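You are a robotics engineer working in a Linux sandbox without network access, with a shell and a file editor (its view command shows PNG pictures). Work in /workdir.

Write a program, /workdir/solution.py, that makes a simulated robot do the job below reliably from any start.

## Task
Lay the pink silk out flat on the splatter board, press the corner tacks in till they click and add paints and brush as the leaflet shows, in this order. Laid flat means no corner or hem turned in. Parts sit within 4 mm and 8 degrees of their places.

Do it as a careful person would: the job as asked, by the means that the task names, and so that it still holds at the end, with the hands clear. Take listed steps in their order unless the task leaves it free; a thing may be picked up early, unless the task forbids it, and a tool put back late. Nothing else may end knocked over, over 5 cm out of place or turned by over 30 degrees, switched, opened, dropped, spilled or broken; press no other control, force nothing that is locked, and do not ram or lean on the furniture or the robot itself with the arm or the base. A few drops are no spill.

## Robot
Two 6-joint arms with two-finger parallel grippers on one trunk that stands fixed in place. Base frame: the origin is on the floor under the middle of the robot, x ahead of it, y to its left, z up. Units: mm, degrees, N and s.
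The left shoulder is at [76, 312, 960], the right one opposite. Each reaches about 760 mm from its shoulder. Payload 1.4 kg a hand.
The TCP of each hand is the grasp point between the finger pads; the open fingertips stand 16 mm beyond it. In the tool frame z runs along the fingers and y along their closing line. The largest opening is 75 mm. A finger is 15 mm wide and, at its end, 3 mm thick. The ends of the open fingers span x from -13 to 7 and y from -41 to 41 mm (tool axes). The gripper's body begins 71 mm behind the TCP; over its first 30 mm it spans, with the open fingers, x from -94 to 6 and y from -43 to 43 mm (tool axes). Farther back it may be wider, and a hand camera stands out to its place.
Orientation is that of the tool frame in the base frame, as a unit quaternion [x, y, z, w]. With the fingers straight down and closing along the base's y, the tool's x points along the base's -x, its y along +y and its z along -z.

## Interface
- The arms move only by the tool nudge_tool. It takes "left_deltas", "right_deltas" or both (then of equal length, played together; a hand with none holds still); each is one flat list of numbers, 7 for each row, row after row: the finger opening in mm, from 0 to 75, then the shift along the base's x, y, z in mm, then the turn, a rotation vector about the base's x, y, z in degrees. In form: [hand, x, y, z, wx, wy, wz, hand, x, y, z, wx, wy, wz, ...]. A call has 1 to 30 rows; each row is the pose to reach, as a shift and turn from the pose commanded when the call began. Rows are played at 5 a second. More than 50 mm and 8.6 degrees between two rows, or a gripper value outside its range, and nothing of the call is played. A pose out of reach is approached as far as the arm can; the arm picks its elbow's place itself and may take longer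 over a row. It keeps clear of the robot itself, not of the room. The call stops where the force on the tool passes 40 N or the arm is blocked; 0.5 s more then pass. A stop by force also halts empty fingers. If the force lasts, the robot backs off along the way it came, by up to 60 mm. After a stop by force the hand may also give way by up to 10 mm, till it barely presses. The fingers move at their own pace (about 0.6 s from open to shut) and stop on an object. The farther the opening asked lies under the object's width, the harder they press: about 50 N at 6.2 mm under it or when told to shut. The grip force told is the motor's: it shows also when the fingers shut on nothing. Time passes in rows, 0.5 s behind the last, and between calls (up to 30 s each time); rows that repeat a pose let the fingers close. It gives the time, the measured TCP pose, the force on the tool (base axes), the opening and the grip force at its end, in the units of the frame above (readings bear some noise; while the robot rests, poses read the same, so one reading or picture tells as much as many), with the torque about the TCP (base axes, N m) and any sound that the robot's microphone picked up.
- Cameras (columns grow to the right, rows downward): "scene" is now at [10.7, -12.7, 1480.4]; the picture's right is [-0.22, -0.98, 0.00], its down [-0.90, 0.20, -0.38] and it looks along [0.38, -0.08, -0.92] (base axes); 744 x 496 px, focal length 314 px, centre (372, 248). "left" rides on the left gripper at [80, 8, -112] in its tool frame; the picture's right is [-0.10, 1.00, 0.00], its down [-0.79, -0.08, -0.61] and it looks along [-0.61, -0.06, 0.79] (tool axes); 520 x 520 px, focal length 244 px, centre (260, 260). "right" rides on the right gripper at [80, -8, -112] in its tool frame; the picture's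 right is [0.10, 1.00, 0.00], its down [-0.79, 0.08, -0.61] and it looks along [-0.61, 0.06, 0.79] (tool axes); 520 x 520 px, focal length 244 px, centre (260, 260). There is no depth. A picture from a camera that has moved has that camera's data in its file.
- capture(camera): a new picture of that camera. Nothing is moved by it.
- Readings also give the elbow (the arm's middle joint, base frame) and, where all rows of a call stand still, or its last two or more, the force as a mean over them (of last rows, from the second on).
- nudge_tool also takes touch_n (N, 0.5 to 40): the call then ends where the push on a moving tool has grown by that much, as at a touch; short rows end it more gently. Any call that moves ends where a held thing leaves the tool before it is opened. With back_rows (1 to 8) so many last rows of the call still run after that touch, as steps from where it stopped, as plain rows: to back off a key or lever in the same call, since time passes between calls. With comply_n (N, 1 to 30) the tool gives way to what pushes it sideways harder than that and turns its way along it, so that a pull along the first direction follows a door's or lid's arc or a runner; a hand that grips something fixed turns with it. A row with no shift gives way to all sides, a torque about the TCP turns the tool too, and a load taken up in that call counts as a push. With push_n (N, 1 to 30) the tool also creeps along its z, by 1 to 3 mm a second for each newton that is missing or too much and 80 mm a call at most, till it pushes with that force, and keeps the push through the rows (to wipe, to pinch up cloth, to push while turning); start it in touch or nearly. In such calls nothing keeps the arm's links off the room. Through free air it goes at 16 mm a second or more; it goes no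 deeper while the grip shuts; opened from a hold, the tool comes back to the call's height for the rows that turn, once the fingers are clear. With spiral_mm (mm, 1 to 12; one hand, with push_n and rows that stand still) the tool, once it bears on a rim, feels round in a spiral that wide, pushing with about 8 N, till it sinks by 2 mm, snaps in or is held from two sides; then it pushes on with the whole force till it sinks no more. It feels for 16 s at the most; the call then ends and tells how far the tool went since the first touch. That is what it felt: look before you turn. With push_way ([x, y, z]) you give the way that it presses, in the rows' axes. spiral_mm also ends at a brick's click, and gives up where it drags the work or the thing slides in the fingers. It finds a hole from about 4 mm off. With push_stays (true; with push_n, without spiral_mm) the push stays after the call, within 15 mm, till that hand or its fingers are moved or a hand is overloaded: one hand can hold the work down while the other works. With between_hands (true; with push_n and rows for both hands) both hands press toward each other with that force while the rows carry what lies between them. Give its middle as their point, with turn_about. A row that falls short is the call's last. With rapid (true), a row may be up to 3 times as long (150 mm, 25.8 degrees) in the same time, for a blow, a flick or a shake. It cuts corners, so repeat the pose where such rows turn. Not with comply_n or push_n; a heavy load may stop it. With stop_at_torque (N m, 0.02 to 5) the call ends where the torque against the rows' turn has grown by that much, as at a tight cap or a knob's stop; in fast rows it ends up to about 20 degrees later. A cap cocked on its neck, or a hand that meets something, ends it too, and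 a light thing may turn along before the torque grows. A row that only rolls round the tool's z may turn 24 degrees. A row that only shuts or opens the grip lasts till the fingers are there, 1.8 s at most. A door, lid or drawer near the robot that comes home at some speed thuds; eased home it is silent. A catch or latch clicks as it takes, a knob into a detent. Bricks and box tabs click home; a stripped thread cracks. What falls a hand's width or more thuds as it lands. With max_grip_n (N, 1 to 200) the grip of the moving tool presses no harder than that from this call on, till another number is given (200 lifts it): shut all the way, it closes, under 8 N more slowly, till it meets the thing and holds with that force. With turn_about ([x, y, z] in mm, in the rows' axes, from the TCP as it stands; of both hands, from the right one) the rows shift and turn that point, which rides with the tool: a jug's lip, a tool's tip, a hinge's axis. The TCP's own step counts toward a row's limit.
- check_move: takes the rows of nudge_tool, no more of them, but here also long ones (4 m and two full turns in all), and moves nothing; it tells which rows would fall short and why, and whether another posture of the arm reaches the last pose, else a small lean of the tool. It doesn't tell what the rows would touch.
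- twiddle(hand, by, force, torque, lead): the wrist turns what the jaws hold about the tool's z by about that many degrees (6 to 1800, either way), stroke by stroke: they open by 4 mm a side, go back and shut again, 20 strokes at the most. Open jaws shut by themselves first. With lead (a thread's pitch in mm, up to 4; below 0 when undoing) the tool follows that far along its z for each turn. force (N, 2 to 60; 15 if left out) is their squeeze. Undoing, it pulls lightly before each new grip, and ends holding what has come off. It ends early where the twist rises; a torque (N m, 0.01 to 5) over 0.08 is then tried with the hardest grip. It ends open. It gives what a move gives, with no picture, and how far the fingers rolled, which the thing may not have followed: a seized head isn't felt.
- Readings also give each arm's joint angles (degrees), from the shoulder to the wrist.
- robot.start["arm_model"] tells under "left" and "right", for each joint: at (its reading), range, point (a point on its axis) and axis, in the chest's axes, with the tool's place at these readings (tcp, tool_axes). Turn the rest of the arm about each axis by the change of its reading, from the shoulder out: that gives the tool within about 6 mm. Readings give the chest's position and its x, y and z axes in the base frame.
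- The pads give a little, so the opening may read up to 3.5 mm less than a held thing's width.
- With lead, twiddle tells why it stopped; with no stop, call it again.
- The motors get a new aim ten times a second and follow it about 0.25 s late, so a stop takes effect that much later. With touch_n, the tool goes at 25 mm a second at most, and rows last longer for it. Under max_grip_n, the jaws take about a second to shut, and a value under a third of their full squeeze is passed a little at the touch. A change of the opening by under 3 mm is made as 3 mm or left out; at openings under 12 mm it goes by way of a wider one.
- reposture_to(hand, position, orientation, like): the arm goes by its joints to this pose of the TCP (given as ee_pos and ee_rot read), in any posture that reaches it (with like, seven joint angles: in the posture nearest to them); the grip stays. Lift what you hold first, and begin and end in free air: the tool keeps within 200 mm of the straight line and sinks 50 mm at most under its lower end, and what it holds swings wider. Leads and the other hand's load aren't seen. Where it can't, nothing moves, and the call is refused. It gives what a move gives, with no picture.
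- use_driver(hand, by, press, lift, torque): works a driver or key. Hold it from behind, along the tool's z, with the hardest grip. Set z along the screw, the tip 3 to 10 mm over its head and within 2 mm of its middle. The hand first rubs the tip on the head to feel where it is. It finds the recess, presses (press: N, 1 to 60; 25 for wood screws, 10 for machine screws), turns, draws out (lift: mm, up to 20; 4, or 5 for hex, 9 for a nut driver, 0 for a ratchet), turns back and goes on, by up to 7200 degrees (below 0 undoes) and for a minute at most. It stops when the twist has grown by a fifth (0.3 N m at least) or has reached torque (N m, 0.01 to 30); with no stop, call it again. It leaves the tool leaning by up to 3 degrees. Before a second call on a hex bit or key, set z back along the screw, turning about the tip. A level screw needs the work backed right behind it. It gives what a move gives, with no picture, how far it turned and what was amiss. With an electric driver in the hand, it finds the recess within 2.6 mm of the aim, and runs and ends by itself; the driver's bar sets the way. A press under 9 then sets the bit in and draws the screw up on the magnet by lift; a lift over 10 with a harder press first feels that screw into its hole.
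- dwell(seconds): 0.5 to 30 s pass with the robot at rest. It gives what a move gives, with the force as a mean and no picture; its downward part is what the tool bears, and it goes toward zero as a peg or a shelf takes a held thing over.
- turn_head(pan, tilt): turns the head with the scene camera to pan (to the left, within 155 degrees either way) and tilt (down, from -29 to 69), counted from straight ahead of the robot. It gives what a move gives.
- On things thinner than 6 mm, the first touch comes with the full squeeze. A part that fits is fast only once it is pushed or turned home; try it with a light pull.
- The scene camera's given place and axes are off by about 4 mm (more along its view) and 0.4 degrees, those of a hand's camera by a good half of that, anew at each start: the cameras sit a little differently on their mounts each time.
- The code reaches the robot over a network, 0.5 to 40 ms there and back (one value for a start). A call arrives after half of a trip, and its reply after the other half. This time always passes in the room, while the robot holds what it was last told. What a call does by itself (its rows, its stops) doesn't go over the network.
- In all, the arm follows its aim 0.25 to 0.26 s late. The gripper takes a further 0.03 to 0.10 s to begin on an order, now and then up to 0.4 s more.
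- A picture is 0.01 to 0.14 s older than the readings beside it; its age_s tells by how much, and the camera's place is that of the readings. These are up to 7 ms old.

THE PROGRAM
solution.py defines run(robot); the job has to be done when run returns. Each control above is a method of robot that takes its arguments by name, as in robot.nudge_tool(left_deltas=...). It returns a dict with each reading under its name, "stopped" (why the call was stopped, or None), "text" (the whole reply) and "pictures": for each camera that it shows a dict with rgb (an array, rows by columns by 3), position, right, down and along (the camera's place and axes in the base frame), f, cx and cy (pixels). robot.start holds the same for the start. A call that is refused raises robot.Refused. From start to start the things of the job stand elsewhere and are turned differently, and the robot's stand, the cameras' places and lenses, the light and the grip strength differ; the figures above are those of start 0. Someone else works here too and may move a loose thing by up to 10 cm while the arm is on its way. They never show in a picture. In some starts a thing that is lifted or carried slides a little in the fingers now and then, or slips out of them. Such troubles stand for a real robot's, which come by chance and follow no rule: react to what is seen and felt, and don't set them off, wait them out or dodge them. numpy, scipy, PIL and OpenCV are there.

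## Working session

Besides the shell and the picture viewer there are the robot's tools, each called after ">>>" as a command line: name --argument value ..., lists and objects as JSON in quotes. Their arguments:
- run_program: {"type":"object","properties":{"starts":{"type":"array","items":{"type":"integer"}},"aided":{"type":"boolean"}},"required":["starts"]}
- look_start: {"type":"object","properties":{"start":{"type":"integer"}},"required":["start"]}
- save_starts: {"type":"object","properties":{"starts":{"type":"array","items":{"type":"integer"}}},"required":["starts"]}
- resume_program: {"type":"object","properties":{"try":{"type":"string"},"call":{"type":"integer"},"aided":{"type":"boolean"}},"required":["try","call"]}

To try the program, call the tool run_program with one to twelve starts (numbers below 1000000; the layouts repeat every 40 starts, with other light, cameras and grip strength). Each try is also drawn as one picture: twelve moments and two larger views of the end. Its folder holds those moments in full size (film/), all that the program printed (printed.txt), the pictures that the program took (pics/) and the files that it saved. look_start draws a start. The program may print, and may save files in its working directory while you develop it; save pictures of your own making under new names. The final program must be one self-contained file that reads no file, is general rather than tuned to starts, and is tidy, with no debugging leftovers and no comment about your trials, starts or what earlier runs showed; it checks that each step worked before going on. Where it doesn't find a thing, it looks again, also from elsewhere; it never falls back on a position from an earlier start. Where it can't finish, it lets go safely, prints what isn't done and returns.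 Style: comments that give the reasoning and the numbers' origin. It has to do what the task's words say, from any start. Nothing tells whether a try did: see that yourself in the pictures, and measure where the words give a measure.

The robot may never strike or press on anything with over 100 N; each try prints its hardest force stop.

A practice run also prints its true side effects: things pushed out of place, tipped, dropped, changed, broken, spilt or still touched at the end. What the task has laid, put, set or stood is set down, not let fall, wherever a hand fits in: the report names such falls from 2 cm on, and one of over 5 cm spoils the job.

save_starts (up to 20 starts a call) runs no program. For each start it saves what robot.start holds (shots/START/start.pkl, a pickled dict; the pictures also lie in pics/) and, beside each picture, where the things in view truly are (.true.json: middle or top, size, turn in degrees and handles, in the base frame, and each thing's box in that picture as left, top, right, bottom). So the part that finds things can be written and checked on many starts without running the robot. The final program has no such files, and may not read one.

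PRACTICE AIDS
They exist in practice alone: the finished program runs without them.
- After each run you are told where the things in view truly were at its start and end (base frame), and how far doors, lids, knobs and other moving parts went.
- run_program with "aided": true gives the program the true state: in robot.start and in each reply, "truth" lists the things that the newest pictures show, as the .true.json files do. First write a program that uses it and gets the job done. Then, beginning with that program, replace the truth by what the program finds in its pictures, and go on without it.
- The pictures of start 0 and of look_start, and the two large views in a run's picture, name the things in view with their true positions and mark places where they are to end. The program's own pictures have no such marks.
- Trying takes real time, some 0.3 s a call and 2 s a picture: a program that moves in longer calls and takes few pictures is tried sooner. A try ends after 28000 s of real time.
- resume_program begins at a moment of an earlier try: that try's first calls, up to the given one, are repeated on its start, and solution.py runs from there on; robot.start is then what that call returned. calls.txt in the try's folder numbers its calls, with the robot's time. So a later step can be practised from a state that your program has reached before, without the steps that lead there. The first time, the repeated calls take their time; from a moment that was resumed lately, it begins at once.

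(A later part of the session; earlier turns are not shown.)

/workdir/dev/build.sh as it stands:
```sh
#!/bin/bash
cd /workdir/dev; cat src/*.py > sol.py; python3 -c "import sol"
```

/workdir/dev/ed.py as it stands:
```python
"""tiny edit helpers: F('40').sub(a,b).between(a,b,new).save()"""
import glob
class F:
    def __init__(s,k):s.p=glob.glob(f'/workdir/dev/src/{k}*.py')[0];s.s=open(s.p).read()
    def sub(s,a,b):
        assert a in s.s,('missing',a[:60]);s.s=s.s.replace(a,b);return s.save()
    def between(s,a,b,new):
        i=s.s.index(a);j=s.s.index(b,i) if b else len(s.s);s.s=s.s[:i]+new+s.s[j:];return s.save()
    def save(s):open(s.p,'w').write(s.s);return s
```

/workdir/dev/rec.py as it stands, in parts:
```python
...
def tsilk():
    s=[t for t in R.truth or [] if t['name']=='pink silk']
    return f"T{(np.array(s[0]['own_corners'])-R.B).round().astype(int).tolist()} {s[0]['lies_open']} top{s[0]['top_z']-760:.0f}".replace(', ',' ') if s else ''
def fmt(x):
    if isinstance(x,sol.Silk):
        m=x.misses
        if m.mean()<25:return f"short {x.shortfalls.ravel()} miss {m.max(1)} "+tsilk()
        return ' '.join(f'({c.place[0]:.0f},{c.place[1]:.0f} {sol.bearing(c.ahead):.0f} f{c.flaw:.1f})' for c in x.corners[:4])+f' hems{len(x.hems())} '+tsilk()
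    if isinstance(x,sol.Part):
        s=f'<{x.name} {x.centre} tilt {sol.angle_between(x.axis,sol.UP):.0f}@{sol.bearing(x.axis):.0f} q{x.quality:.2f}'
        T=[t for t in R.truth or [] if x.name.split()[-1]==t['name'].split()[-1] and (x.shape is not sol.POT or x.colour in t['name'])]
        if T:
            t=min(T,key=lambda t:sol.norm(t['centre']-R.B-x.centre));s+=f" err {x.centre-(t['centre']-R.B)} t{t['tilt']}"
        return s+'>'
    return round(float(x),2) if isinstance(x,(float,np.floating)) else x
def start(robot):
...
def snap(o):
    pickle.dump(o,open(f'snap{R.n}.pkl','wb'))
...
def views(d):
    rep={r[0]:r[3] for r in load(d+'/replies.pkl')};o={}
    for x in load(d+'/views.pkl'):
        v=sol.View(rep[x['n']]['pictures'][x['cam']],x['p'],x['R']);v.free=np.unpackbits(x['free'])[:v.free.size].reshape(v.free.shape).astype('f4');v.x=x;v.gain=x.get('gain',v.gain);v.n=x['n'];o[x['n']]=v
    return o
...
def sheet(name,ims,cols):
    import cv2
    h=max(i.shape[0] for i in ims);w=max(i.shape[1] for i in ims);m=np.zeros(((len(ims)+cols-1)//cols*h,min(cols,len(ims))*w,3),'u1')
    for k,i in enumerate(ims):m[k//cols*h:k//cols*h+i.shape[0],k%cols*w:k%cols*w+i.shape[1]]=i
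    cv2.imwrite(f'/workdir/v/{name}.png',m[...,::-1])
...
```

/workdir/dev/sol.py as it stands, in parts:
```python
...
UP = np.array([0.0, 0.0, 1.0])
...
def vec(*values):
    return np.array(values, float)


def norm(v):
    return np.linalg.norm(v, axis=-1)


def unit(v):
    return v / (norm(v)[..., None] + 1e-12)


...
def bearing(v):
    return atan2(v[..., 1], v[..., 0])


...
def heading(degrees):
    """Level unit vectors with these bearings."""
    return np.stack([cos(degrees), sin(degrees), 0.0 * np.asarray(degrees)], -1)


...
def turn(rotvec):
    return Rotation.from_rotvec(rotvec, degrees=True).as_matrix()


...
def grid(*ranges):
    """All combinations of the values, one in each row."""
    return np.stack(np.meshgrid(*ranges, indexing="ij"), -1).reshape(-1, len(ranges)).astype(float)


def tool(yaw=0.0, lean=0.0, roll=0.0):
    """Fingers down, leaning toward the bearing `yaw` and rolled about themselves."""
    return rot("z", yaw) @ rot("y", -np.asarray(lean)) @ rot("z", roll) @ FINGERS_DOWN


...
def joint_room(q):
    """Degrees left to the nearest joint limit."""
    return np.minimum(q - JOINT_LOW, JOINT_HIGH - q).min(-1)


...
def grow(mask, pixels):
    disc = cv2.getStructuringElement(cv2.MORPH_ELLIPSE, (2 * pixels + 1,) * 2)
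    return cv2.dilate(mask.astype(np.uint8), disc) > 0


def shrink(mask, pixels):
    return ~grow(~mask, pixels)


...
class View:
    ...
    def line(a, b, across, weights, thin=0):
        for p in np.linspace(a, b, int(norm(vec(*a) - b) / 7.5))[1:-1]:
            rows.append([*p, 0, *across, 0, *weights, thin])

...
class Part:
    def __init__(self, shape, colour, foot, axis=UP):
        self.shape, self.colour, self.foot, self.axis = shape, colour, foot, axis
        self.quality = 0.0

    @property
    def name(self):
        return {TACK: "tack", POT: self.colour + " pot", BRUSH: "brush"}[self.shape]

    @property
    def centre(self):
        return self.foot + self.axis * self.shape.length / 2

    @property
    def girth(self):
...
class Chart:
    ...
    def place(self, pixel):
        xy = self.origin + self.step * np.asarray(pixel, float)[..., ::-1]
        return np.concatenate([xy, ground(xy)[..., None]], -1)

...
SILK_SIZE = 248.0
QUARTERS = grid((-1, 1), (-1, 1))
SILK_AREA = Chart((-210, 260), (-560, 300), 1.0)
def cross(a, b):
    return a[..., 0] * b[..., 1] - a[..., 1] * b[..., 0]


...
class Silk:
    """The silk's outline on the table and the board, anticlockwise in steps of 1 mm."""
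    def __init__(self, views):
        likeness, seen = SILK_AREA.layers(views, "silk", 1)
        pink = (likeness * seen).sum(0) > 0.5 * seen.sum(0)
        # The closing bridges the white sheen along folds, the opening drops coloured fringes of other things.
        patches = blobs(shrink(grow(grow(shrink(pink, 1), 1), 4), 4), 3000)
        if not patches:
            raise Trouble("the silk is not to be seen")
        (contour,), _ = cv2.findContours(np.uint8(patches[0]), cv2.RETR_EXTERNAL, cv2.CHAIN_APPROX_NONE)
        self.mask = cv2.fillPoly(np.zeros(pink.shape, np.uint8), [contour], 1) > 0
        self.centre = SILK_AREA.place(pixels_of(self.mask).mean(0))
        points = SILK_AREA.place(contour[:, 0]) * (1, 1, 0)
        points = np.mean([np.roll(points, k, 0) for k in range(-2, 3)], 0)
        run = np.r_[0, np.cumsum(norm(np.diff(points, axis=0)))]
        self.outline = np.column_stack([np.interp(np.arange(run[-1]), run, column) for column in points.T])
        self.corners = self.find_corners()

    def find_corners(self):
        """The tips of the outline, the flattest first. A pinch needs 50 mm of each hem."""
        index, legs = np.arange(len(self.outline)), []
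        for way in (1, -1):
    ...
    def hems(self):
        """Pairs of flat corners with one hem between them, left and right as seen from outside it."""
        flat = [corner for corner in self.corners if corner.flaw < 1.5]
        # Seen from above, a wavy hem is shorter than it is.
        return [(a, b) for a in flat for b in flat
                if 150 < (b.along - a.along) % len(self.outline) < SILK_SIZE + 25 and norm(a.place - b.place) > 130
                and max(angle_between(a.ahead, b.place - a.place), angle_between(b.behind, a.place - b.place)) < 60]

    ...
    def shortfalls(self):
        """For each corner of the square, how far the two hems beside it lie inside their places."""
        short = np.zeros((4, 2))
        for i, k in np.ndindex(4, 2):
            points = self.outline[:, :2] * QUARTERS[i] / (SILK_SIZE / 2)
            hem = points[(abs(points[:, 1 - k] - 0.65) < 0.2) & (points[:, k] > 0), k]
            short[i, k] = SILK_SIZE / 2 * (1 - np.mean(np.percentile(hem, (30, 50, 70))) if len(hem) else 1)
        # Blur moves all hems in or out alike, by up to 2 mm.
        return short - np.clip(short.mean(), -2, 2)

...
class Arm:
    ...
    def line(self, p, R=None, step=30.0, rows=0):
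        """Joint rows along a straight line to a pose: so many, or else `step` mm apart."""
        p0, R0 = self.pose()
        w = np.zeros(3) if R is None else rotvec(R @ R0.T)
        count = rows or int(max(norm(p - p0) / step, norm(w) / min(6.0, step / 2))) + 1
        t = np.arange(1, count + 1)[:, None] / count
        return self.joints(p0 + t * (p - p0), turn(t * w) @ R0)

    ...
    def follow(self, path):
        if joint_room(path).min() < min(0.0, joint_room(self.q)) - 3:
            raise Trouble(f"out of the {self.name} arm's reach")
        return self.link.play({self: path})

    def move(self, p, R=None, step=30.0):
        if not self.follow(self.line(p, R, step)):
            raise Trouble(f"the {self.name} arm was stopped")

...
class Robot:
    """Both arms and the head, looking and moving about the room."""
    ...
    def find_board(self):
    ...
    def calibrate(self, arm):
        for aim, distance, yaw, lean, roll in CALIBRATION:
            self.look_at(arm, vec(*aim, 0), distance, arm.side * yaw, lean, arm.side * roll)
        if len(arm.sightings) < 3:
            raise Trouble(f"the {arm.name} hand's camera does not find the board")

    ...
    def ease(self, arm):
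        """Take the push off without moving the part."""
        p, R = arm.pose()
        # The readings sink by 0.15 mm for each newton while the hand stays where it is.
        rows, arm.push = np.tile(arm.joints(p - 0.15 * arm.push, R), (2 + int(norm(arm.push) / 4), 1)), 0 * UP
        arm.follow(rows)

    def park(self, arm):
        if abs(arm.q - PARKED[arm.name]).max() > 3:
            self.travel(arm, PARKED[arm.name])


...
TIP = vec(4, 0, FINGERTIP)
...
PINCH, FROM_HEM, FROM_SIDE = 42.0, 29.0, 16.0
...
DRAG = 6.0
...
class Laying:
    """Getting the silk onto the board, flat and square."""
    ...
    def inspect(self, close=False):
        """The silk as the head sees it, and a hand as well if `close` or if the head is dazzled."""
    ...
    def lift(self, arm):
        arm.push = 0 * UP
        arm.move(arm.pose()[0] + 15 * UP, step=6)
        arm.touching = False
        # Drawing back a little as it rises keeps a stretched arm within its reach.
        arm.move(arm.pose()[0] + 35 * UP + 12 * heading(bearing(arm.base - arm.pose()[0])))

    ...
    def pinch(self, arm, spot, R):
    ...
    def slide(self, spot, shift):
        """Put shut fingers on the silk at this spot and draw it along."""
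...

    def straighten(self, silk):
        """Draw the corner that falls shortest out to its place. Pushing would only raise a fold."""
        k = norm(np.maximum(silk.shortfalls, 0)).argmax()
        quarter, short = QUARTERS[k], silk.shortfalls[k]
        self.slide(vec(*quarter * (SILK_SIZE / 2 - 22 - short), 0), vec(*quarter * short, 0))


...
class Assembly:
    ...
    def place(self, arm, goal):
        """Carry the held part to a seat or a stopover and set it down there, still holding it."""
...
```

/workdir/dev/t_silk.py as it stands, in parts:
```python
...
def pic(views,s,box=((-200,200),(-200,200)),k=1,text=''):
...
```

>>> run_program --starts '[25,65,106,146]' --aided true

```text
start 25: the program ran to its end; ended at 94 s after 52 calls; force stops 0; side effects: none; picture: runs/022_start25/film.png
truly, at the start (base frame, mm): pink silk middle [463.0, -291.0, 757.0], its own corners [[489.0, -229.0, 740.0], [502.0, -358.0, 740.0], [393.0, -390.0, 740.0], [397.0, -178.0, 742.0]], 43% lying open; splatter board top [500.0, 10.0, 760.0], turned -90.0 degrees; red paint pot middle [663.0, 401.0, 760.0], turned -70.0 degrees; blue paint pot middle [404.0, 519.0, 760.0], turned -36.0 degrees; black paint pot middle [324.0, 490.0, 760.0], turned 162.0 degrees; yellow paint pot middle [643.0, 284.0, 760.0], turned 1.0 degrees; white splatter brush middle [459.0, 461.0, 754.0], turned -92.0 degrees; silk tack middle [566.0, 285.0, 756.0], turned 162.0 degrees; silk tack middle [373.0, 263.0, 757.0], turned -149.0 degrees; silk tack middle [364.0, 337.0, 764.0], turned 96.0 degrees; silk tack middle [508.0, 354.0, 759.0], turned -129.0 degrees; tack block middle [389.0, 368.0, 749.0], turned -84.0 degrees; brush rest middle [453.0, 462.0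, 747.0], turned -92.0 degrees
truly, at the end (base frame, mm): pink silk middle [494.0, 21.0, 761.0], its own corners [[634.0, 121.0, 760.0], [594.0, -122.0, 760.0], [350.0, -76.0, 760.0], [398.0, 164.0, 761.0]], 100% lying open; splatter board top [500.0, 10.0, 760.0], turned -90.0 degrees; red paint pot middle [663.0, 401.0, 760.0], turned -70.0 degrees; blue paint pot middle [404.0, 519.0, 760.0], turned -36.0 degrees; black paint pot middle [324.0, 490.0, 760.0], turned 162.0 degrees; yellow paint pot middle [643.0, 284.0, 760.0], turned 1.0 degrees; white splatter brush middle [459.0, 461.0, 754.0], turned -92.0 degrees; silk tack middle [566.0, 285.0, 756.0], turned 162.0 degrees; silk tack middle [373.0, 263.0, 757.0], turned -149.0 degrees; silk tack middle [364.0, 337.0, 764.0], turned 96.0 degrees; silk tack middle [508.0, 354.0, 759.0], turned -129.0 degrees; tack block middle [389.0, 368.0, 749.0], turned -84.0 degrees; brush rest middle [453.0, 462.0, 747.0], turned -92.0 degrees

start 65: the program ran to its end; ended at 89 s after 51 calls; force stops 0; side effects: none; picture: runs/022_start65/film.png
truly, at the start (base frame, mm): pink silk middle [463.0, -291.0, 757.0], its own corners [[489.0, -229.0, 740.0], [502.0, -359.0, 740.0], [393.0, -391.0, 740.0], [397.0, -178.0, 742.0]], 43% lying open; splatter board top [500.0, 10.0, 760.0], turned -90.0 degrees; red paint pot middle [663.0, 401.0, 760.0], turned -70.0 degrees; blue paint pot middle [404.0, 519.0, 760.0], turned -36.0 degrees; black paint pot middle [324.0, 490.0, 760.0], turned 162.0 degrees; yellow paint pot middle [643.0, 284.0, 760.0], turned 1.0 degrees; white splatter brush middle [459.0, 461.0, 754.0], turned -92.0 degrees; silk tack middle [566.0, 285.0, 756.0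], turned 162.0 degrees; silk tack middle [373.0, 263.0, 757.0], turned -149.0 degrees; silk tack middle [364.0, 337.0, 764.0], turned 96.0 degrees; silk tack middle [508.0, 354.0, 759.0], turned -129.0 degrees; tack block middle [389.0, 368.0, 749.0], turned -84.0 degrees; brush rest middle [453.0, 462.0, 747.0], turned -92.0 degrees
truly, at the end (base frame, mm): pink silk middle [498.0, 17.0, 763.0], its own corners [[572.0, 15.0, 760.0], [601.0, -119.0, 760.0], [357.0, -74.0, 760.0], [431.0, 160.0, 761.0]], 85% lying open; splatter board top [500.0, 10.0, 760.0], turned -90.0 degrees; red paint pot middle [663.0, 401.0, 760.0], turned -70.0 degrees; blue paint pot middle [404.0, 519.0, 760.0], turned -36.0 degrees; black paint pot middle [324.0, 490.0, 760.0], turned 162.0 degrees; yellow paint pot middle [643.0, 284.0, 760.0], turned 1.0 degrees; white splatter brush middle [459.0, 461.0, 754.0], turned -92.0 degrees; silk tack middle [566.0, 285.0, 756.0], turned 162.0 degrees; silk tack middle [373.0, 263.0, 757.0], turned -149.0 degrees; silk tack middle [364.0, 337.0, 764.0], turned 96.0 degrees; silk tack middle [508.0, 354.0, 759.0], turned -129.0 degrees; tack block middle [389.0, 368.0, 749.0], turned -84.0 degrees; brush rest middle [453.0, 462.0, 747.0], turned -92.0 degrees

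start 106: the program ran to its end; ended at 91 s after 51 calls; force stops 0; side effects: none; picture: runs/022_start106/film.png
truly, at the start (base frame, mm): pink silk middle [313.0, -341.0, 757.0], its own corners [[339.0, -279.0, 740.0], [352.0, -409.0, 740.0], [243.0, -441.0, 740.0], [247.0, -228.0, 742.0]], 43% lying open; splatter board top [350.0, -40.0, 760.0], turned -90.0 degrees; red paint pot middle [189.0, 439.0, 760.0], turned 29.0 degrees; blue paint pot middle [319.0, 478.0, 760.0], turned -10.0 degrees; black paint pot middle [431.0, 237.0, 760.0], turned -10.0 degrees; yellow paint pot middle [396.0, 334.0, 760.0], turned -78.0 degrees; white splatter brush middle [356.0, 411.0, 754.0], turned -105.0 degrees; silk tack middle [364.0, 268.0, 759.0], turned 125.0 degrees; silk tack middle [549.0, 393.0, 759.0], turned 90.0 degrees; silk tack middle [207.0, 269.0, 764.0], turned 91.0 degrees; silk tack middle [502.0, 275.0, 759.0], turned 114.0 degrees; tack block middle [235.0, 298.0, 749.0], turned -89.0 degrees; brush rest middle [350.0, 413.0, 747.0], turned -105.0 degrees; splatter board leaflet middle [676.0, 86.0, 873.0], turned -101.0 degrees
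truly, at the end (base frame, mm): pink silk middle [335.0, -25.0, 765.0], its own corners [[423.0, -37.0, 760.0], [415.0, -174.0, 760.0], [185.0, -80.0, 760.0], [251.0, 108.0, 761.0]], 81% lying open; splatter board top [350.0, -40.0, 760.0], turned -90.0 degrees; red paint pot middle [189.0, 439.0, 760.0], turned 29.0 degrees; blue paint pot middle [319.0, 478.0, 760.0], turned -10.0 degrees; black paint pot middle [431.0, 237.0, 760.0], turned -10.0 degrees; yellow paint pot middle [396.0, 334.0, 760.0], turned -78.0 degrees; white splatter brush middle [356.0, 411.0, 754.0], turned -105.0 degrees; silk tack middle [364.0, 268.0, 759.0], turned 125.0 degrees; silk tack middle [549.0, 393.0, 759.0], turned 90.0 degrees; silk tack middle [207.0, 269.0, 764.0], turned 91.0 degrees; silk tack middle [502.0, 275.0, 759.0], turned 114.0 degrees; brush rest middle [350.0, 413.0, 747.0], turned -105.0 degrees; tack block middle [235.0, 298.0, 749.0], turned -89.0 degrees

start 146: the program ran to its end; ended at 91 s after 51 calls; force stops 0; side effects: none; picture: runs/022_start146/film.png
truly, at the start (base frame, mm): pink silk middle [313.0, -341.0, 757.0], its own corners [[339.0, -279.0, 740.0], [352.0, -409.0, 740.0], [243.0, -441.0, 740.0], [247.0, -228.0, 742.0]], 43% lying open; splatter board top [350.0, -40.0, 760.0], turned -90.0 degrees; red paint pot middle [189.0, 439.0, 760.0], turned 29.0 degrees; blue paint pot middle [319.0, 478.0, 760.0], turned -10.0 degrees; black paint pot middle [431.0, 237.0, 760.0], turned -10.0 degrees; yellow paint pot middle [396.0, 334.0, 760.0], turned -78.0 degrees; white splatter brush middle [356.0, 411.0, 754.0], turned -105.0 degrees; silk tack middle [364.0, 268.0, 759.0], turned 125.0 degrees;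 silk tack middle [549.0, 393.0, 759.0], turned 90.0 degrees; silk tack middle [207.0, 269.0, 764.0], turned 91.0 degrees; silk tack middle [502.0, 275.0, 759.0], turned 114.0 degrees; tack block middle [235.0, 298.0, 749.0], turned -89.0 degrees; brush rest middle [350.0, 413.0, 747.0], turned -105.0 degrees; splatter board leaflet middle [676.0, 86.0, 873.0], turned -101.0 degrees
truly, at the end (base frame, mm): pink silk middle [336.0, -34.0, 762.0], its own corners [[430.0, -33.0, 760.0], [417.0, -186.0, 760.0], [183.0, -108.0, 759.0], [261.0, 123.0, 761.0]], 92% lying open; splatter board top [350.0, -40.0, 760.0], turned -90.0 degrees; red paint pot middle [189.0, 439.0, 760.0], turned 29.0 degrees; blue paint pot middle [319.0, 478.0, 760.0], turned -10.0 degrees; black paint pot middle [431.0, 237.0, 760.0], turned -10.0 degrees; yellow paint pot middle [396.0, 334.0, 760.0], turned -78.0 degrees; white splatter brush middle [356.0, 411.0, 754.0], turned -105.0 degrees; silk tack middle [364.0, 268.0, 759.0], turned 125.0 degrees; silk tack middle [549.0, 393.0, 759.0], turned 90.0 degrees; silk tack middle [207.0, 269.0, 764.0], turned 91.0 degrees; silk tack middle [502.0, 275.0, 759.0], turned 114.0 degrees; brush rest middle [350.0, 413.0, 747.0], turned -105.0 degrees; tack block middle [235.0, 298.0, 749.0], turned -89.0 degrees
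```

```bash
cd /workdir; dev/o '022*' 170 50 | grep -v 'lean\|0.43 top'
```

```text
== 022_start106
[32 56s] -122.16
[38 70s] pinch 5.3
[51 91s] silk short [37.6 37.4 17.8 -11.3 38.3 47.8 63.5 56.9] miss [68. 69.5 49.5 51.5] T[[73 3 0] [65 -134 0] [-165 -40 0] [-99 148 1]] 0.81 top28
[51 91s] [[inf), inf)]]
[51 91s] Traceback (most recent call last):
 line 24, in run
 h=min(H,key=lambda h:h[0][0]+h[1][0]);assert h[0][0]+h[1][0]<np.inf
AssertionError

== 022_start146
[32 57s] -122.41
[38 70s] pinch 4.2
[51 91s] silk short [3.4 21.6 2.5 -30.8 30.6 26.3 57.3 54.8] miss [68.1 68.9 31.4 39.7] T[[80 7 0] [67 -146 0] [-167 -68 -1] [-89 163 1]] 0.92 top20
[51 91s] [[inf), inf)]]
[51 91s] Traceback (most recent call last):
 line 24, in run
 h=min(H,key=lambda h:h[0][0]+h[1][0]);assert h[0][0]+h[1][0]<np.inf
AssertionError

== 022_start25
[32 58s] -122.39
[38 72s] pinch 3.0
[52 94s] silk short [-2.8 18.7 1.4 -31.7 17.4 1.5 -7.2 2.8] miss [25.2 27.9 23.8 28. ] T[[134 111 0] [94 -132 0] [-150 -86 0] [-102 154 1]] 1.0 top8
[52 94s] [[inf), inf)], [1.60), inf)]]
[52 94s] Traceback (most recent call last):
 line 24, in run
 h=min(H,key=lambda h:h[0][0]+h[1][0]);assert h[0][0]+h[1][0]<np.inf
AssertionError

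== 022_start65
[32 58s] -121.5
[38 67s] pinch 1.6
[51 89s] silk short [8.4 21.6 16.7 -21.8 11.5 -3.3 52. 49.8] miss [62.8 64.6 32.3 30.6] T[[72 5 0] [101 -129 0] [-143 -84 0] [-69 150 1]] 0.85 top23
[51 89s] [[1.55), inf)], [inf), inf)]]
[51 89s] Traceback (most recent call last):
 line 24, in run
 h=min(H,key=lambda h:h[0][0]+h[1][0]);assert h[0][0]+h[1][0]<np.inf
AssertionError
```

```bash
cd /workdir/dev; cat > sk.py <<'E'
#!/usr/bin/env python3
"""sk.py run-glob idx[,idx..] [cols] [scale]: plan views of the silk at the idx-th overview"""
from t_silk import *
import glob
ims=[]
for run in sorted(glob.glob('/workdir/runs/'+sys.argv[1])):
    V=[v for v in rec.views(run).values() if v.x['cam']=='scene']
    for i in map(int,sys.argv[2].split(',')):
        if i>=len(V):continue
        v=V[i]
        try:s=Silk([v])
        except Trouble:s=None
        ims.append(pic([v],s,((-200,180),(-190,200)),float(sys.argv[4]) if sys.argv[4:] else .8,run.split('start')[1]+f':{v.n}'))
rec.sheet('a',ims,int(sys.argv[3]) if sys.argv[3:] else 4)
E
chmod +x sk.py; ./sk.py '022*' 2; python3 - <<'E'
import rec,sol
from sol import *
V=rec.views('/workdir/runs/022_start25');s=Silk([V[52]])
for h in s.hems():print([(c.place,round(bearing(c.ahead)),round(bearing(c.behind))) for c in h])
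E
```

```text
[(array([  95.2, -133.7,    0. ]), 80, 172), (array([134.7, 111. ,   0. ]), 171, -100)]
[(array([-148.9,  -86.9,    0. ]), -16, 82), (array([  95.2, -133.7,    0. ]), 80, 172)]
```

View /workdir/v/a.png

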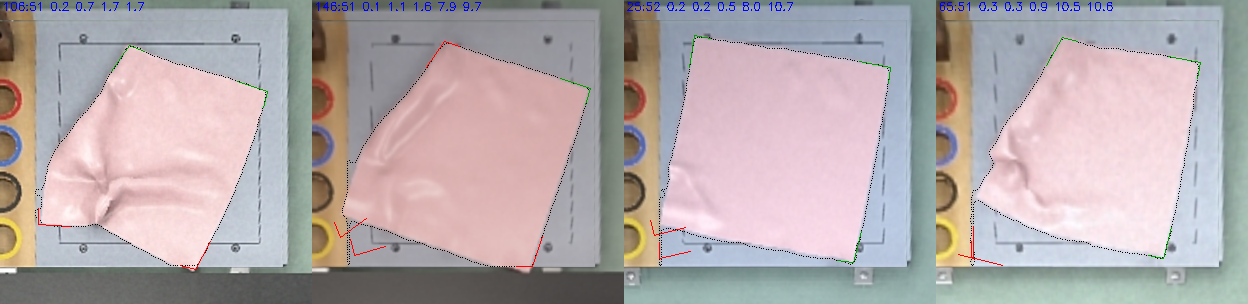

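```bash
cd /workdir/dev; python3 - <<'E'
from ed import F
f=F('35')
f.sub("QUARTERS = grid((-1, 1), (-1, 1))","# The ways from the middle to the square's corners; numbers k and 3 - k lie opposite.\nQUARTERS = grid((-1, 1), (-1, 1), [0])")
f.sub("shrink(grow(grow(shrink(pink, 1), 1), 4), 4)","shrink(grow(shrink(pink, 3), 7), 4)")
f.sub("        self.corners = self.find_corners()\n",'''        self.corners = self.find_corners()
        self.tips = self.outline[(self.outline @ QUARTERS.T).argmax(0)]
        # What each diagonal lacks is taken up in folds and tucks. Blur rounds 3.5 mm off each tip.
        self.lacks = SILK_SIZE * np.sqrt(2) - 7 - norm(self.tips - self.tips[::-1])
''')
f.between('        short = np.zeros((4, 2))','    @property\n    def misses','''        short = SILK_SIZE / 2 - 2 - (self.tips * QUARTERS)[:, :2]
        if abs(short).max() < 12:
            # That near, a stretch of each hem tells it better than the tip.
            for i, k in np.ndindex(4, 2):
                points = self.outline * QUARTERS[i]
                hem = points[(abs(points[:, 1 - k] - 85) < 20) & (points[:, k] > 0), k]
                short[i, k] = SILK_SIZE / 2 - np.mean(np.percentile(hem, (30, 50, 70)))
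        # Blur moves all hems in or out alike, by up to 2 mm.
        return short - np.clip(short.mean(), -2, 2)

''')
f=F('60')
f.between('    def straighten',None,'''    def pull_corner(self, silk, k, shift):
        # 30 mm in, the fingers also have a flap under them that is tucked in there, and don't roll it further.
        self.slide((silk.tips[k] + 30 * unit(silk.centre - silk.tips[k])) * (1, 1, 0), shift)

    def smooth(self, silk):
        """Draw the silk along its shorter diagonal: folds straighten, and a flap at the trailing end unrolls."""
        ends = silk.lacks > silk.lacks.max() - 1e-6
        middle = silk.tips[~ends].mean(0)
        k = np.where(ends, QUARTERS @ middle, np.inf).argmin()
        self.pull_corner(silk, k, QUARTERS[k] * min(10 + silk.lacks.max() / 2, 38) - middle)

    def straighten(self, silk):
        """Draw the corner that falls shortest out to its place. Pushing might raise a fold."""
        k = norm(np.maximum(silk.shortfalls, 0)).argmax()
        self.pull_corner(silk, k, QUARTERS[k] * vec(*silk.shortfalls[k], 0))


''')
s=open('rec.py').read()
s=s.replace('''        if m.mean()<25:return f"short {x.shortfalls.ravel()} miss {m.max(1)} "+tsilk()''','''        if m.mean()<6:return f"lack {x.lacks[:2]} short {x.shortfalls.ravel()} miss {m.max():.1f} "+tsilk()''').replace("return ' '.join(f'({c.place[0]","return f'lack {x.lacks[:2].round()} '+' '.join(f'({c.place[0]")
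open('rec.py','w').write(s)
E
./build.sh; cd ..; cat > solution.py <<'E'
import sys,os,pickle,traceback; sys.path.insert(0,'/workdir/dev')
import rec,sol
from sol import *
def run(robot):
    robot=rec.start(robot);log=sol.log;show=sol.show;V=robot.k//40%4
    try:
        r=Robot(robot);r.find_board();r.calibrate(r.left);r.park(r.left);r.calibrate(r.right);L=Laying(r);a=r.right
        s=L.inspect();c,d=min(s.hems(),key=lambda h:h[0].flaw+h[1].flaw)
        def go(x,y,z,yaw=90,step=20,least=0):
            for lean in range(least,70,4):
                R=turn(lean*np.cross(heading(bearing(vec(x,y,0)-a.base)),UP))@tool(yaw);p=vec(x,y,z)-R@TIP
                if joint_room(a.line(p,R)[-3:]).min()>12 and joint_room(a.line(p,R)).min()>3:break
            a.move(p,R,step=step);return R
        S=16;z=(45,110,170,240)[V]
        along=unit(c.ahead+np.cross(c.behind,UP))
        spot=c.place+S*along+FROM_HEM*np.cross(UP,along);w=bearing(-along)
        L.pinch(a,spot,tool(w,0))
        go(*spot[:2],z,w);go(50,-110,min(z,170),45);go(35,20,min(z,70),60);go(-52,88,35,78);R=go(-52,86,6,78,8,8)
        a.touching,a.push=True,-DRAG*UP;a.move(vec(-52,86,1)-R@TIP,R,3)
        a.opening=PINCH;end=TIP+(0,-np.sign(R[2,1])*PINCH/2,0);a.follow(a.line(vec(-62,90,1)-R@end,R,rows=4));a.move(vec(-95,110,1)-R@end,R,5)
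        r.ease(a);L.lift(a)
        for k in range(12):
            s=L.inspect();rec.snap(L)
            if s.lacks.max()>8:L.smooth(s)
            elif abs(s.shortfalls).max()>1.5:L.straighten(s)
            else:break
        L.inspect(True)
    except Exception: log(traceback.format_exc()[-300:])
E
```

```text
(no output)
```

>>> run_program --starts '[26,65,85,128]' --aided true

```text
start 26: the program ran to its end; ended at 110 s after 63 calls; force stops 0; side effects: silk square is still touched; picture: runs/023_start26/film.png
truly, at the start (base frame, mm): pink silk middle [313.0, -341.0, 757.0], its own corners [[339.0, -279.0, 740.0], [352.0, -408.0, 740.0], [243.0, -440.0, 740.0], [247.0, -228.0, 742.0]], 43% lying open; splatter board top [350.0, -40.0, 760.0], turned -90.0 degrees; red paint pot middle [189.0, 439.0, 760.0], turned 29.0 degrees; blue paint pot middle [319.0, 478.0, 760.0], turned -10.0 degrees; black paint pot middle [431.0, 237.0, 760.0], turned -10.0 degrees; yellow paint pot middle [396.0, 334.0, 760.0], turned -78.0 degrees; white splatter brush middle [355.0, 411.0, 754.0], turned -105.0 degrees; silk tack middle [364.0, 269.0, 759.0], turned 125.0 degrees; silk tack middle [549.0, 394.0, 759.0], turned 90.0 degrees; silk tack middle [207.0, 269.0, 764.0], turned 91.0 degrees; silk tack middle [502.0, 275.0, 759.0], turned 114.0 degrees; tack block middle [234.0, 298.0, 749.0], turned -89.0 degrees; brush rest middle [350.0, 414.0, 747.0], turned -105.0 degrees; splatter board leaflet middle [676.0, 86.0, 873.0], turned -101.0 degrees
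truly, at the end (base frame, mm): pink silk middle [317.0, -94.0, 765.0], its own corners [[378.0, -112.0, 760.0], [429.0, -205.0, 760.0], [184.0, -188.0, 761.0], [234.0, 53.0, 762.0]], 78% lying open; red paint pot middle [189.0, 439.0, 760.0], turned 29.0 degrees; blue paint pot middle [319.0, 478.0, 760.0], turned -10.0 degrees; yellow paint pot middle [396.0, 334.0, 760.0], turned -78.0 degrees; white splatter brush middle [355.0, 411.0, 754.0], turned -105.0 degrees; silk tack middle [549.0, 394.0, 759.0], turned 90.0 degrees; silk tack middle [502.0, 275.0, 759.0], turned 114.0 degrees

start 65: the program ran to its end; ended at 369 s after 224 calls; force stops 0; side effects: none; picture: runs/023_start65/film.png
truly, at the start (base frame, mm): pink silk middle [463.0, -291.0, 757.0], its own corners [[489.0, -229.0, 740.0], [502.0, -359.0, 740.0], [393.0, -391.0, 740.0], [397.0, -178.0, 742.0]], 43% lying open; splatter board top [500.0, 10.0, 760.0], turned -90.0 degrees; red paint pot middle [663.0, 401.0, 760.0], turned -70.0 degrees; blue paint pot middle [404.0, 519.0, 760.0], turned -36.0 degrees; black paint pot middle [324.0, 490.0, 760.0], turned 162.0 degrees; yellow paint pot middle [643.0, 284.0, 760.0], turned 1.0 degrees; white splatter brush middle [459.0, 461.0, 754.0], turned -92.0 degrees; silk tack middle [566.0, 285.0, 756.0], turned 162.0 degrees; silk tack middle [373.0, 263.0, 757.0], turned -149.0 degrees; silk tack middle [364.0, 337.0, 764.0], turned 96.0 degrees; silk tack middle [508.0, 354.0, 759.0], turned -129.0 degrees; tack block middle [389.0, 368.0, 749.0], turned -84.0 degrees; brush rest middle [453.0, 462.0, 747.0], turned -92.0 degrees
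truly, at the end (base frame, mm): pink silk middle [502.0, 9.0, 761.0], its own corners [[627.0, 132.0, 760.0], [624.0, -115.0, 760.0], [377.0, -114.0, 760.0], [379.0, 133.0, 764.0]], 100% lying open; splatter board top [500.0, 10.0, 760.0], turned -90.0 degrees; yellow paint pot middle [643.0, 284.0, 760.0], turned 1.0 degrees; silk tack middle [566.0, 285.0, 756.0], turned 162.0 degrees; silk tack middle [373.0, 263.0, 757.0], turned -149.0 degrees; silk tack middle [364.0, 337.0, 764.0], turned 96.0 degrees; silk tack middle [508.0, 354.0, 759.0], turned -129.0 degrees; tack block middle [389.0, 368.0, 749.0], turned -84.0 degrees; splatter board leaflet middle [819.0, 104.0, 873.0], turned -83.0 degrees

start 85: the program ran to its end; ended at 367 s after 224 calls; force stops 0; side effects: none; picture: runs/023_start85/film.png
truly, at the start (base frame, mm): pink silk middle [413.0, -491.0, 757.0], its own corners [[439.0, -429.0, 740.0], [452.0, -559.0, 740.0], [343.0, -591.0, 740.0], [347.0, -378.0, 742.0]], 43% lying open; splatter board top [450.0, -190.0, 760.0], turned -90.0 degrees; red paint pot middle [539.0, 105.0, 760.0], turned 68.0 degrees; blue paint pot middle [542.0, 183.0, 760.0], turned -172.0 degrees; black paint pot middle [587.0, 301.0, 760.0], turned 81.0 degrees; yellow paint pot middle [479.0, 143.0, 760.0], turned -12.0 degrees; white splatter brush middle [457.0, 226.0, 754.0], turned -90.0 degrees; silk tack middle [284.0, 133.0, 756.0], turned -101.0 degrees; silk tack middle [475.0, 63.0, 757.0], turned 150.0 degrees; silk tack middle [316.0, 263.0, 759.0], turned 102.0 degrees; silk tack middle [473.0, 310.0, 759.0], turned 11.0 degrees; tack block middle [355.0, 129.0, 749.0], turned -86.0 degrees; brush rest middle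 [451.0, 227.0, 747.0], turned -90.0 degrees
truly, at the end (base frame, mm): pink silk middle [451.0, -189.0, 761.0], its own corners [[574.0, -64.0, 760.0], [574.0, -312.0, 760.0], [327.0, -313.0, 760.0], [327.0, -65.0, 763.0]], 100% lying open; splatter board top [450.0, -190.0, 760.0], turned -90.0 degrees; red paint pot middle [539.0, 105.0, 760.0], turned 68.0 degrees; blue paint pot middle [542.0, 183.0, 760.0], turned -172.0 degrees; black paint pot middle [587.0, 301.0, 760.0], turned 81.0 degrees; yellow paint pot middle [479.0, 143.0, 760.0], turned -12.0 degrees; white splatter brush middle [457.0, 226.0, 754.0], turned -90.0 degrees; silk tack middle [284.0, 133.0, 756.0], turned -101.0 degrees; silk tack middle [475.0, 63.0, 757.0], turned 150.0 degrees; silk tack middle [316.0, 263.0, 759.0], turned 102.0 degrees; silk tack middle [473.0, 310.0, 759.0], turned 11.0 degrees; tack block middle [355.0, 129.0, 749.0], turned -86.0 degrees; splatter board leaflet middle [813.0, -156.0, 873.0], turned -102.0 degrees; brush rest middle [451.0, 227.0, 747.0], turned -90.0 degrees

start 128: the program ran to its end; ended at 367 s after 223 calls; force stops 0; side effects: none; picture: runs/023_start128/film.png
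truly, at the start (base frame, mm): pink silk middle [363.0, -341.0, 757.0], its own corners [[389.0, -279.0, 740.0], [402.0, -408.0, 740.0], [293.0, -440.0, 740.0], [297.0, -228.0, 742.0]], 43% lying open; splatter board top [400.0, -40.0, 760.0], turned -90.0 degrees; red paint pot middle [242.0, 426.0, 760.0], turned -167.0 degrees; blue paint pot middle [504.0, 349.0, 760.0], turned 61.0 degrees; black paint pot middle [430.0, 284.0, 760.0], turned 164.0 degrees; yellow paint pot middle [558.0, 221.0, 760.0], turned -23.0 degrees; white splatter brush middle [403.0, 418.0, 754.0], turned -89.0 degrees; silk tack middle [354.0, 213.0, 757.0], turned -54.0 degrees; silk tack middle [407.0, 357.0, 759.0], turned -134.0 degrees; silk tack middle [227.0, 365.0, 756.0], turned -20.0 degrees; silk tack middle [481.0, 477.0, 759.0], turned -93.0 degrees; tack block middle [290.0, 313.0, 749.0], turned -96.0 degrees; brush rest middle [397.0, 419.0, 747.0], turned -89.0 degrees
truly, at the end (base frame, mm): pink silk middle [401.0, -39.0, 760.0], its own corners [[524.0, 86.0, 760.0], [525.0, -162.0, 760.0], [280.0, -165.0, 760.0], [278.0, 83.0, 763.0]], 100% lying open; splatter board top [400.0, -40.0, 760.0], turned -90.0 degrees; red paint pot middle [242.0, 426.0, 760.0], turned -167.0 degrees; blue paint pot middle [504.0, 349.0, 760.0], turned 61.0 degrees; black paint pot middle [430.0, 284.0, 760.0], turned 164.0 degrees; yellow paint pot middle [558.0, 221.0, 760.0], turned -23.0 degrees; white splatter brush middle [403.0, 418.0, 754.0], turned -89.0 degrees; silk tack middle [354.0, 213.0, 757.0], turned -54.0 degrees; silk tack middle [407.0, 357.0, 759.0], turned -134.0 degrees; silk tack middle [227.0, 365.0, 756.0], turned -20.0 degrees; silk tack middle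 [481.0, 477.0, 759.0], turned -93.0 degrees; tack block middle [290.0, 313.0, 749.0], turned -96.0 degrees; brush rest middle [397.0, 419.0, 747.0], turned -89.0 degrees; splatter board leaflet middle [756.0, -13.0, 873.0], turned -82.0 degrees
```

```bash
cd /workdir; dev/o '023*' 190 50 | grep -v 'lean\|0.43 top'
```

```text
== 023_start128
[38 70s] pinch 4.4
[52 96s] silk lack [112. 16.] (-91,124 -103 f1.2) (104,-71 132 f2.7) (73,-176 85 f2.8) (-76,-138 -26 f2.9) hems0 T[[-14 -77 0] [51 -183 -20] [5 -89 2] [-87 120 1]] 0.6 top26
[62 113s] slid left [-11.9 55.6 0. ] [46. 62.1 0. ] [46.9 61.9 -0.4] [1.2 -0.8 5.8]
[67 121s] silk lack [102. 11.] (52,-139 59 f0.2) (-36,189 -113 f1.3) (-72,-63 -37 f2.8) (115,-30 118 f5.0) hems0 T[[-8 -1 0] [52 -137 0] [13 -40 2] [-35 188 1]] 0.61 top24
[77 138s] slid left [-47.1 -44.2 0. ] [-46.5 -62.5 0. ] [-47.1 -63.4 0.4] [1.4 -1.9 5. ]
[82 148s] silk lack [100. 9.] (-120,129 -94 f0.8) (-113,-130 -25 f1.4) (26,-184 71 f2.4) (34,73 155 f9.2) hems1 T[[-7 -5 0] [16 -178 -10] [-25 -89 2] [-116 127 1]] 0.7 top28
[92 166s] slid left [16.3 44.2 0. ] [83.2 63.6 0. ] [84.8 64.2 -0.9] [0.2 -1.8 4.5]
[97 175s] silk lack [83. 11.] (111,-125 71 f0.2) (-68,-58 -27 f1.1) (-30,186 -104 f1.5) (176,29 153 f4.0) hems1 T[[64 58 0] [110 -124 0] [-26 -60 0] [-28 183 1]] 0.78 top23
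[107 194s] slid left [-42.8 -40.6 0. ] [-78.9 -67.7 0. ] [-79.2 -69.2 0.3] [1.9 -1.4 5.6]
[112 204s] silk lack [38. 10.] (-145,-127 -21 f0.4) (-123,121 -90 f1.0) (117,46 161 f1.2) (58,-176 87 f2.1) hems2 T[[116 43 0] [39 -179 -19] [-95 -124 0] [-119 117 0]] 0.88 top17
[122 221s] slid left [86.2 29.5 0. ] [60.5 53.8 0. ] [61. 54.2 -0.7] [0.5 -0.6 10.1]
[127 230s] silk lack [-11. 0.] (-113,-104 -6 f0.1) (-72,144 -101 f0.2) (133,-141 79 f0.2) (182,109 180 f1.1) hems3 T[[171 105 -7] [132 -139 0] [-110 -102 0] [-70 142 1]] 1.0 top5
[136 244s] slid right [-53.3 116.2 0. ] [-50.4 -18.1 0. ] [-50.3 -17.6 -0.5] [3.5 2.8 7. ]
[141 253s] silk lack [-3.5 0.3] short [4.6 0.8 -2.7 1.2 -6.3 7.4 2.6 -7.6] miss 10.0 T[[120 135 0] [131 -113 0] [-114 -126 0] [-126 121 4]] 1.0 top6
[150 264s] slid right [107.4 -90.8 0. ] [-6.3 -7.4 0. ] [-6. -7.7 -0.8] [0.7 0.8 6.5]
[155 272s] silk lack [-3.1 -0.7] short [2.4 -1.3 1.5 1.5 -3.5 2.4 -0.5 -2.4] miss 5.0 T[[125 127 0] [127 -120 0] [-117 -126 0] [-123 122 5]] 1.0 top6
[164 283s] slid right [104.2 -98. 0. ] [-3.5 -2.4 0. ] [-3.6 -2.6 -0.9] [-0.6 0.5 7.8]
[169 290s] silk lack [-3.3 -0.4] short [1.5 -1.3 1.4 1.1 -1.8 1.4 -1.1 -1.2] miss 4.0 T[[125 126 0] [126 -122 0] [-118 -126 0] [-122 122 5]] 1.0 top6
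[175 300s] slid right [-99.3 100.1 0. ] [-1.4 1.1 0. ] [-1.2 1.3 0.1] [0.6 -1.5 10. ]
[180 309s] silk lack [-3.2 -0.2] short [0.9 0.3 -0.3 0.6 -1.6 1.7 -0.4 -1.2] miss 3.0 T[[124 127 0] [126 -121 0] [-120 -125 0] [-122 123 3]] 1.0 top6
[189 319s] slid right [101.9 -99.4 0. ] [-1.6 -1.7 0. ] [-1.6 -2.1 -0.8] [0.3 0. 6.5]
[194 327s] silk lack [-3.6 -0.2] short [1.5 0.5 -0.6 0.5 -1.5 1.6 -0.4 -1.5] miss 2.5 T[[124 126 0] [126 -122 0] [-120 -125 0] [-122 123 3]] 1.0 top6
[205 339s] slid right [102. -99.4 0. ] [-1.5 -1.6 0. ] [-1. -2. -0.7] [-0.4 -0.2 7.2]
[210 346s] silk lack [-3.1 -0.2] short [1. 0.6 -0.3 0.5 -1.6 1.5 -0.5 -1.1] miss 2.2 T[[124 126 0] [126 -122 0] [-120 -125 0] [-122 123 3]] 1.0 top6
[216 355s] slid right [102.1 -99.2 0. ] [-1.6 -1.5 0. ] [-1.3 -1.2 -1.1] [0.2 2. 7.5]
[223 367s] silk lack [-3.1 -0.7] short [0.6 -0.1 0.3 0.3 -1.2 1.3 -0. -1.1] miss 2.1 T[[124 126 0] [125 -122 0] [-120 -125 0] [-122 123 3]] 1.0 top6
== 023_start26
[40 71s] pinch 4.5
[54 95s] silk lack [100. 18.] (-133,-127 -9 f0.2) (118,-142 98 f0.2) (-90,119 -104 f0.3) hems2 T[[27 -71 1] [115 -140 1] [-132 -126 0] [-87 118 1]] 0.73 top31
 [63] None left hand out of reach, approached as far as the arm can: row 12 (row 12: the arm would meet the robot's body; short by 5.0 mm and 0.0 degrees)
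[63 110s] ^^^^^^^^^^^^^^^^^^^^^^^^^^^^^^^^^^^^^^^^^^^^^^^^^^
 line 1593, in slide
 arm.move(aim, R, step=4)
 line 1102, in move
 raise Trouble(f"the {self.name} arm was stopped")
sol.Trouble: the left arm was stopped

== 023_start65
[40 69s] pinch 1.8
[54 94s] silk lack [58. -3.] (-86,127 -112 f0.4) (-155,-116 -11 f0.4) (127,-29 144 f1.3) (102,-178 100 f5.0) hems2 T[[38 -62 0] [84 -174 -2] [-155 -112 0] [-84 125 3]] 0.84 top23
[67 114s] slid left [89.7 -27.6 0. ] [32.9 65.3 0. ] [33.5 67.8 -0.8] [1.5 -1. 5.2]
[72 122s] silk lack [37. -5.] (-93,-111 -0 f0.2) (173,-106 91 f0.2) (-78,143 -103 f0.3) (179,48 173 f1.3) hems4 T[[86 -13 0] [155 -105 0] [-93 -108 0] [-78 140 4]] 0.83 top23
[82 140s] slid left [-70.6 -87.7 0. ] [-75.2 -44.9 0. ] [-76.7 -45.6 -0.3] [0.3 0.5 8.7]
[87 150s] silk lack [29. 8.] (117,8 154 f0.3) (-127,95 -103 f0.3) (-161,-155 -8 f0.3) (89,-174 99 f3.2) hems2 T[[87 -10 0] [71 -185 -20] [-171 -150 5] [-126 94 4]] 0.95 top19
[96 168s] slid left [83.9 -0.6 0. ] [49.2 67.7 0. ] [48.1 70.4 -1.1] [-1.7 -0. 3.8]
[101 177s] silk lack [5. -11.] (-88,123 -97 f0.3) (175,-124 90 f0.4) (-90,-129 1 f0.6) (182,90 178 f1.8) hems2 T[[143 61 0] [157 -122 0] [-90 -126 6] [-89 122 4]] 0.95 top18
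[108 188s] slid right [-64.2 -104.3 0. ] [-36.3 2.8 0. ] [-36.9 2.8 -0.5] [2.2 0. 6.7]
[113 195s] silk lack [-12. 2.] (-94,125 -100 f0.3) (116,-152 80 f0.3) (-131,-121 -8 f0.5) (176,65 168 f7.6) hems2 T[[144 62 0] [117 -152 0] [-127 -120 5] [-92 124 4]] 0.98 top20
[123 214s] slid left [149.7 53.6 0. ] [-55.6 53.9 0. ] [-57.8 54.4 -0.6] [0.1 -3.3 3.6]
[128 222s] silk lack [1. 2.] (-106,124 -96 f0.2) (124,-140 84 f0.3) (-123,-126 -4 f0.4) (142,107 177 f0.5) hems4 T[[140 106 0] [124 -138 0] [-122 -124 4] [-105 122 4]] 1.0 top4
[135 232s] slid left [-84.5 98. 0. ] [-16.6 -0.1 0. ] [-16.6 -0.1 -0.2] [2.8 -0.2 5.3]
[140 240s] silk lack [-1.2 -1.9] short [1.7 -5.1 1.7 2.7 0.8 -6.3 -2.2 6.5] miss 7.0 T[[127 117 0] [123 -129 0] [-124 -126 5] [-121 121 4]] 1.0 top5
[150 253s] slid left [103.5 93.5 0. ] [-2.2 6.5 0. ] [-1.3 8.7 -0.5] [0.2 -0.2 7.2]
[155 261s] silk lack [-0.5 0.1] short [2.7 -2.6 2.7 1.7 -3.1 -0.5 -2.3 1.4] miss 4.8 T[[127 123 0] [127 -124 0] [-120 -125 5] [-120 122 4]] 1.0 top5
[163 270s] slid left [-97.6 99.4 0. ] [-2.7 1.7 0. ] [-2.4 1.7 -0.9] [1.6 -1.2 8.8]
[168 278s] silk lack [-0.8 -0.6] short [2.9 -2.6 1.9 1.3 -2.7 -0.3 -2.1 1.5] miss 4.5 T[[127 123 0] [127 -124 0] [-120 -125 5] [-121 122 4]] 1.0 top5
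[176 290s] slid left [-95.6 -104.6 0. ] [-2.9 2.6 0. ] [-3. 2.2 -0.1] [1.6 -3.2 6.1]
[181 300s] silk lack [-1.1 -0.1] short [2.8 -2.4 1.8 1.1 -2.5 -0.3 -2.2 1.6] miss 4.0 T[[127 123 0] [127 -124 0] [-120 -125 4] [-121 122 4]] 1.0 top4
[188 311s] slid left [-95.9 -104.5 0. ] [-2.8 2.4 0. ] [-3.2 2.4 -0.7] [1. -1.7 6.1]
[193 320s] silk lack [-0.4 -0.1] short [2.9 -2.4 1.9 1.3 -2.2 -1.1 -2.1 1.7] miss 4.0 T[[127 123 0] [126 -124 0] [-121 -125 3] [-121 122 4]] 1.0 top4
[203 334s] slid left [-97.8 -101.8 0. ] [-2.9 2.4 0. ] [-3.1 3. -0.6] [-0.5 -0.7 6.3]
[208 343s] silk lack [-0.2 2. ] short [2.6 -1. 1.6 0.9 -1.5 -2. -2.4 1.6] miss 4.3 T[[127 122 0] [124 -125 0] [-123 -124 3] [-121 123 4]] 1.0 top4
[217 355s] slid left [-99.5 -100.6 0. ] [-2.6 1. 0. ] [-2.5 0.4 -0.7] [2.4 -3.3 6.6]
[224 369s] silk lack [0.1 2. ] short [2. 0.1 1. 0.7 -1.5 -1.4 -2.3 1.4] miss 3.6 T[[127 122 0] [124 -125 0] [-123 -124 0] [-121 123 4]] 1.0 top4
== 023_start85
[39 70s] pinch 4.8
[53 95s] silk lack [105. 13.] (-107,-127 -0 f0.1) (-95,122 -102 f0.3) (139,-118 90 f0.5) (139,-63 144 f6.1) hems2 T[[-46 -67 0] [141 -119 0] [-107 -125 0] [-92 121 3]] 0.68 top28
[64 111s] slid right [-83.7 -103.3 0. ] [-61.1 -39. 0. ] [-61.2 -39. -0.3] [2.6 2.6 9. ]
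[69 119s] silk lack [81. 2.] (-162,-169 -5 f0.2) (-142,86 -101 f0.4) (94,-175 110 f4.5) (86,-69 140 f4.5) hems1 T[[-47 -67 0] [78 -174 -12] [-169 -160 -3] [-140 86 3]] 0.81 top28
[79 137s] slid right [-35.7 33.5 0. ] [62.6 81. 0. ] [63.9 82.5 -0.3] [0.6 -0.5 4. ]
[84 145s] silk lack [81. 10.] (-140,-57 -15 f0.1) (103,-112 81 f0.2) (-64,183 -117 f0.4) (125,-17 126 f5.4) hems2 T[[-16 20 0] [102 -113 0] [-140 -56 0] [-66 180 3]] 0.8 top26
[93 164s] slid right [-112.1 -41.2 0. ] [-55.4 -72.5 0. ] [-55.2 -72.3 -6.5] [0.3 0. -0.3]
[98 172s] silk lack [63. 3.] (65,-150 82 f0.2) (-144,127 -101 f0.3) (-177,-123 -5 f1.0) (18,94 163 f9.0) hems2 T[[-17 20 0] [64 -150 0] [-174 -118 -17] [-143 126 3]] 0.9 top25
[110 190s] slid right [0.8 65.2 0. ] [77.2 50.1 0. ] [78.8 51.1 -0.3] [2. 0. 4.6]
[115 199s] silk lack [53. 4.] (109,-107 74 f0.3) (-128,-40 -19 f0.4) (-53,201 -110 f0.5) (101,151 169 f4.1) hems2 T[[53 77 0] [109 -108 0] [-129 -38 0] [-52 197 3]] 0.91 top23
[125 220s] slid right [-101. -23.2 0. ] [-65.2 -82.2 0. ] [-65.2 -81.9 -7.5] [0.3 0.7 0. ]
[130 228s] silk lack [18. -14.] (-141,130 -103 f0.2) (-179,-120 -4 f1.3) (59,-156 76 f1.4) (81,90 168 f1.9) hems1 T[[65 87 0] [60 -153 0] [-177 -114 -17] [-140 129 3]] 0.98 top16
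[136 240s] slid right [58.8 69.3 0. ] [51.7 34.9 0. ] [52.3 34.6 -0.1] [-3. -1.8 6.3]
[141 248s] silk lack [-8. 2.] (-141,-65 -14 f0.1) (102,-118 74 f0.3) (-79,180 -110 f0.6) (163,116 163 f2.3) hems2 T[[134 124 0] [102 -117 0] [-140 -65 0] [-81 176 3]] 1.0 top13
[151 263s] slid right [-112.7 -48.5 0. ] [18.1 -55.5 0. ] [19.4 -57. -0.3] [1.7 0.9 5.9]
[156 270s] silk lack [0.1 2.4] short [4.3 -1.6 1.9 1.8 -3.8 0.7 -2.8 -0.6] miss 6.2 T[[127 125 0] [126 -122 0] [-120 -124 0] [-119 122 3]] 1.0 top6
[164 280s] slid right [-97.8 -100.2 0. ] [-4.3 1.6 0. ] [-3.7 1.5 -0.3] [1.8 -1.4 8.6]
[169 287s] silk lack [-0.4 1.2] short [1.4 -0.4 2.4 1.5 -3.5 0.8 -1.8 -0.5] miss 6.0 T[[126 125 0] [126 -122 0] [-122 -124 0] [-119 123 3]] 1.0 top5
[175 297s] slid left [-97. 100.4 0. ] [-2.4 1.5 0. ] [-2.6 2. -0.9] [-0.5 -0.7 5.8]
[180 306s] silk lack [-0.8 1.6] short [0.5 2.3 0.5 -2.9 -1.9 3.3 -0.3 -1.6] miss 4.0 T[[124 127 0] [124 -120 0] [-123 -123 0] [-123 125 3]] 1.0 top3
[190 318s] slid right [99.6 -97.9 0. ] [-1.9 -3.3 0. ] [-1. -3.4 -0.1] [2.1 1.9 7. ]
[195 325s] silk lack [-0.8 0.8] short [0.4 2.2 1.4 -2.2 -1.6 2.3 -1. -1.4] miss 4.0 T[[125 126 0] [124 -122 0] [-123 -123 0] [-123 125 3]] 1.0 top3
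[202 333s] slid right [100.4 -98.6 0. ] [-1.6 -2.3 0. ] [-1. -2.2 -0.4] [-0.8 2.1 7.7]
[207 340s] silk lack [-0.8 1.2] short [0.6 1.7 1.9 -2.2 -2.1 1.6 -1.2 -0.2] miss 3.3 T[[125 125 0] [124 -122 0] [-123 -123 0] [-122 125 3]] 1.0 top3
[217 354s] slid left [-98.1 102.1 0. ] [-1.9 -2.2 0. ] [-3. -2.4 -0. ] [-1.9 2.7 7.3]
[224 367s] silk lack [-1.5 16.4] short [-2.2 -0.4 25.1 -4.7 -1.9 -0.5 -1.1 -4.5] miss 27.8 T[[124 126 0] [124 -122 0] [-123 -123 0] [-123 125 3]] 1.0 top3
```

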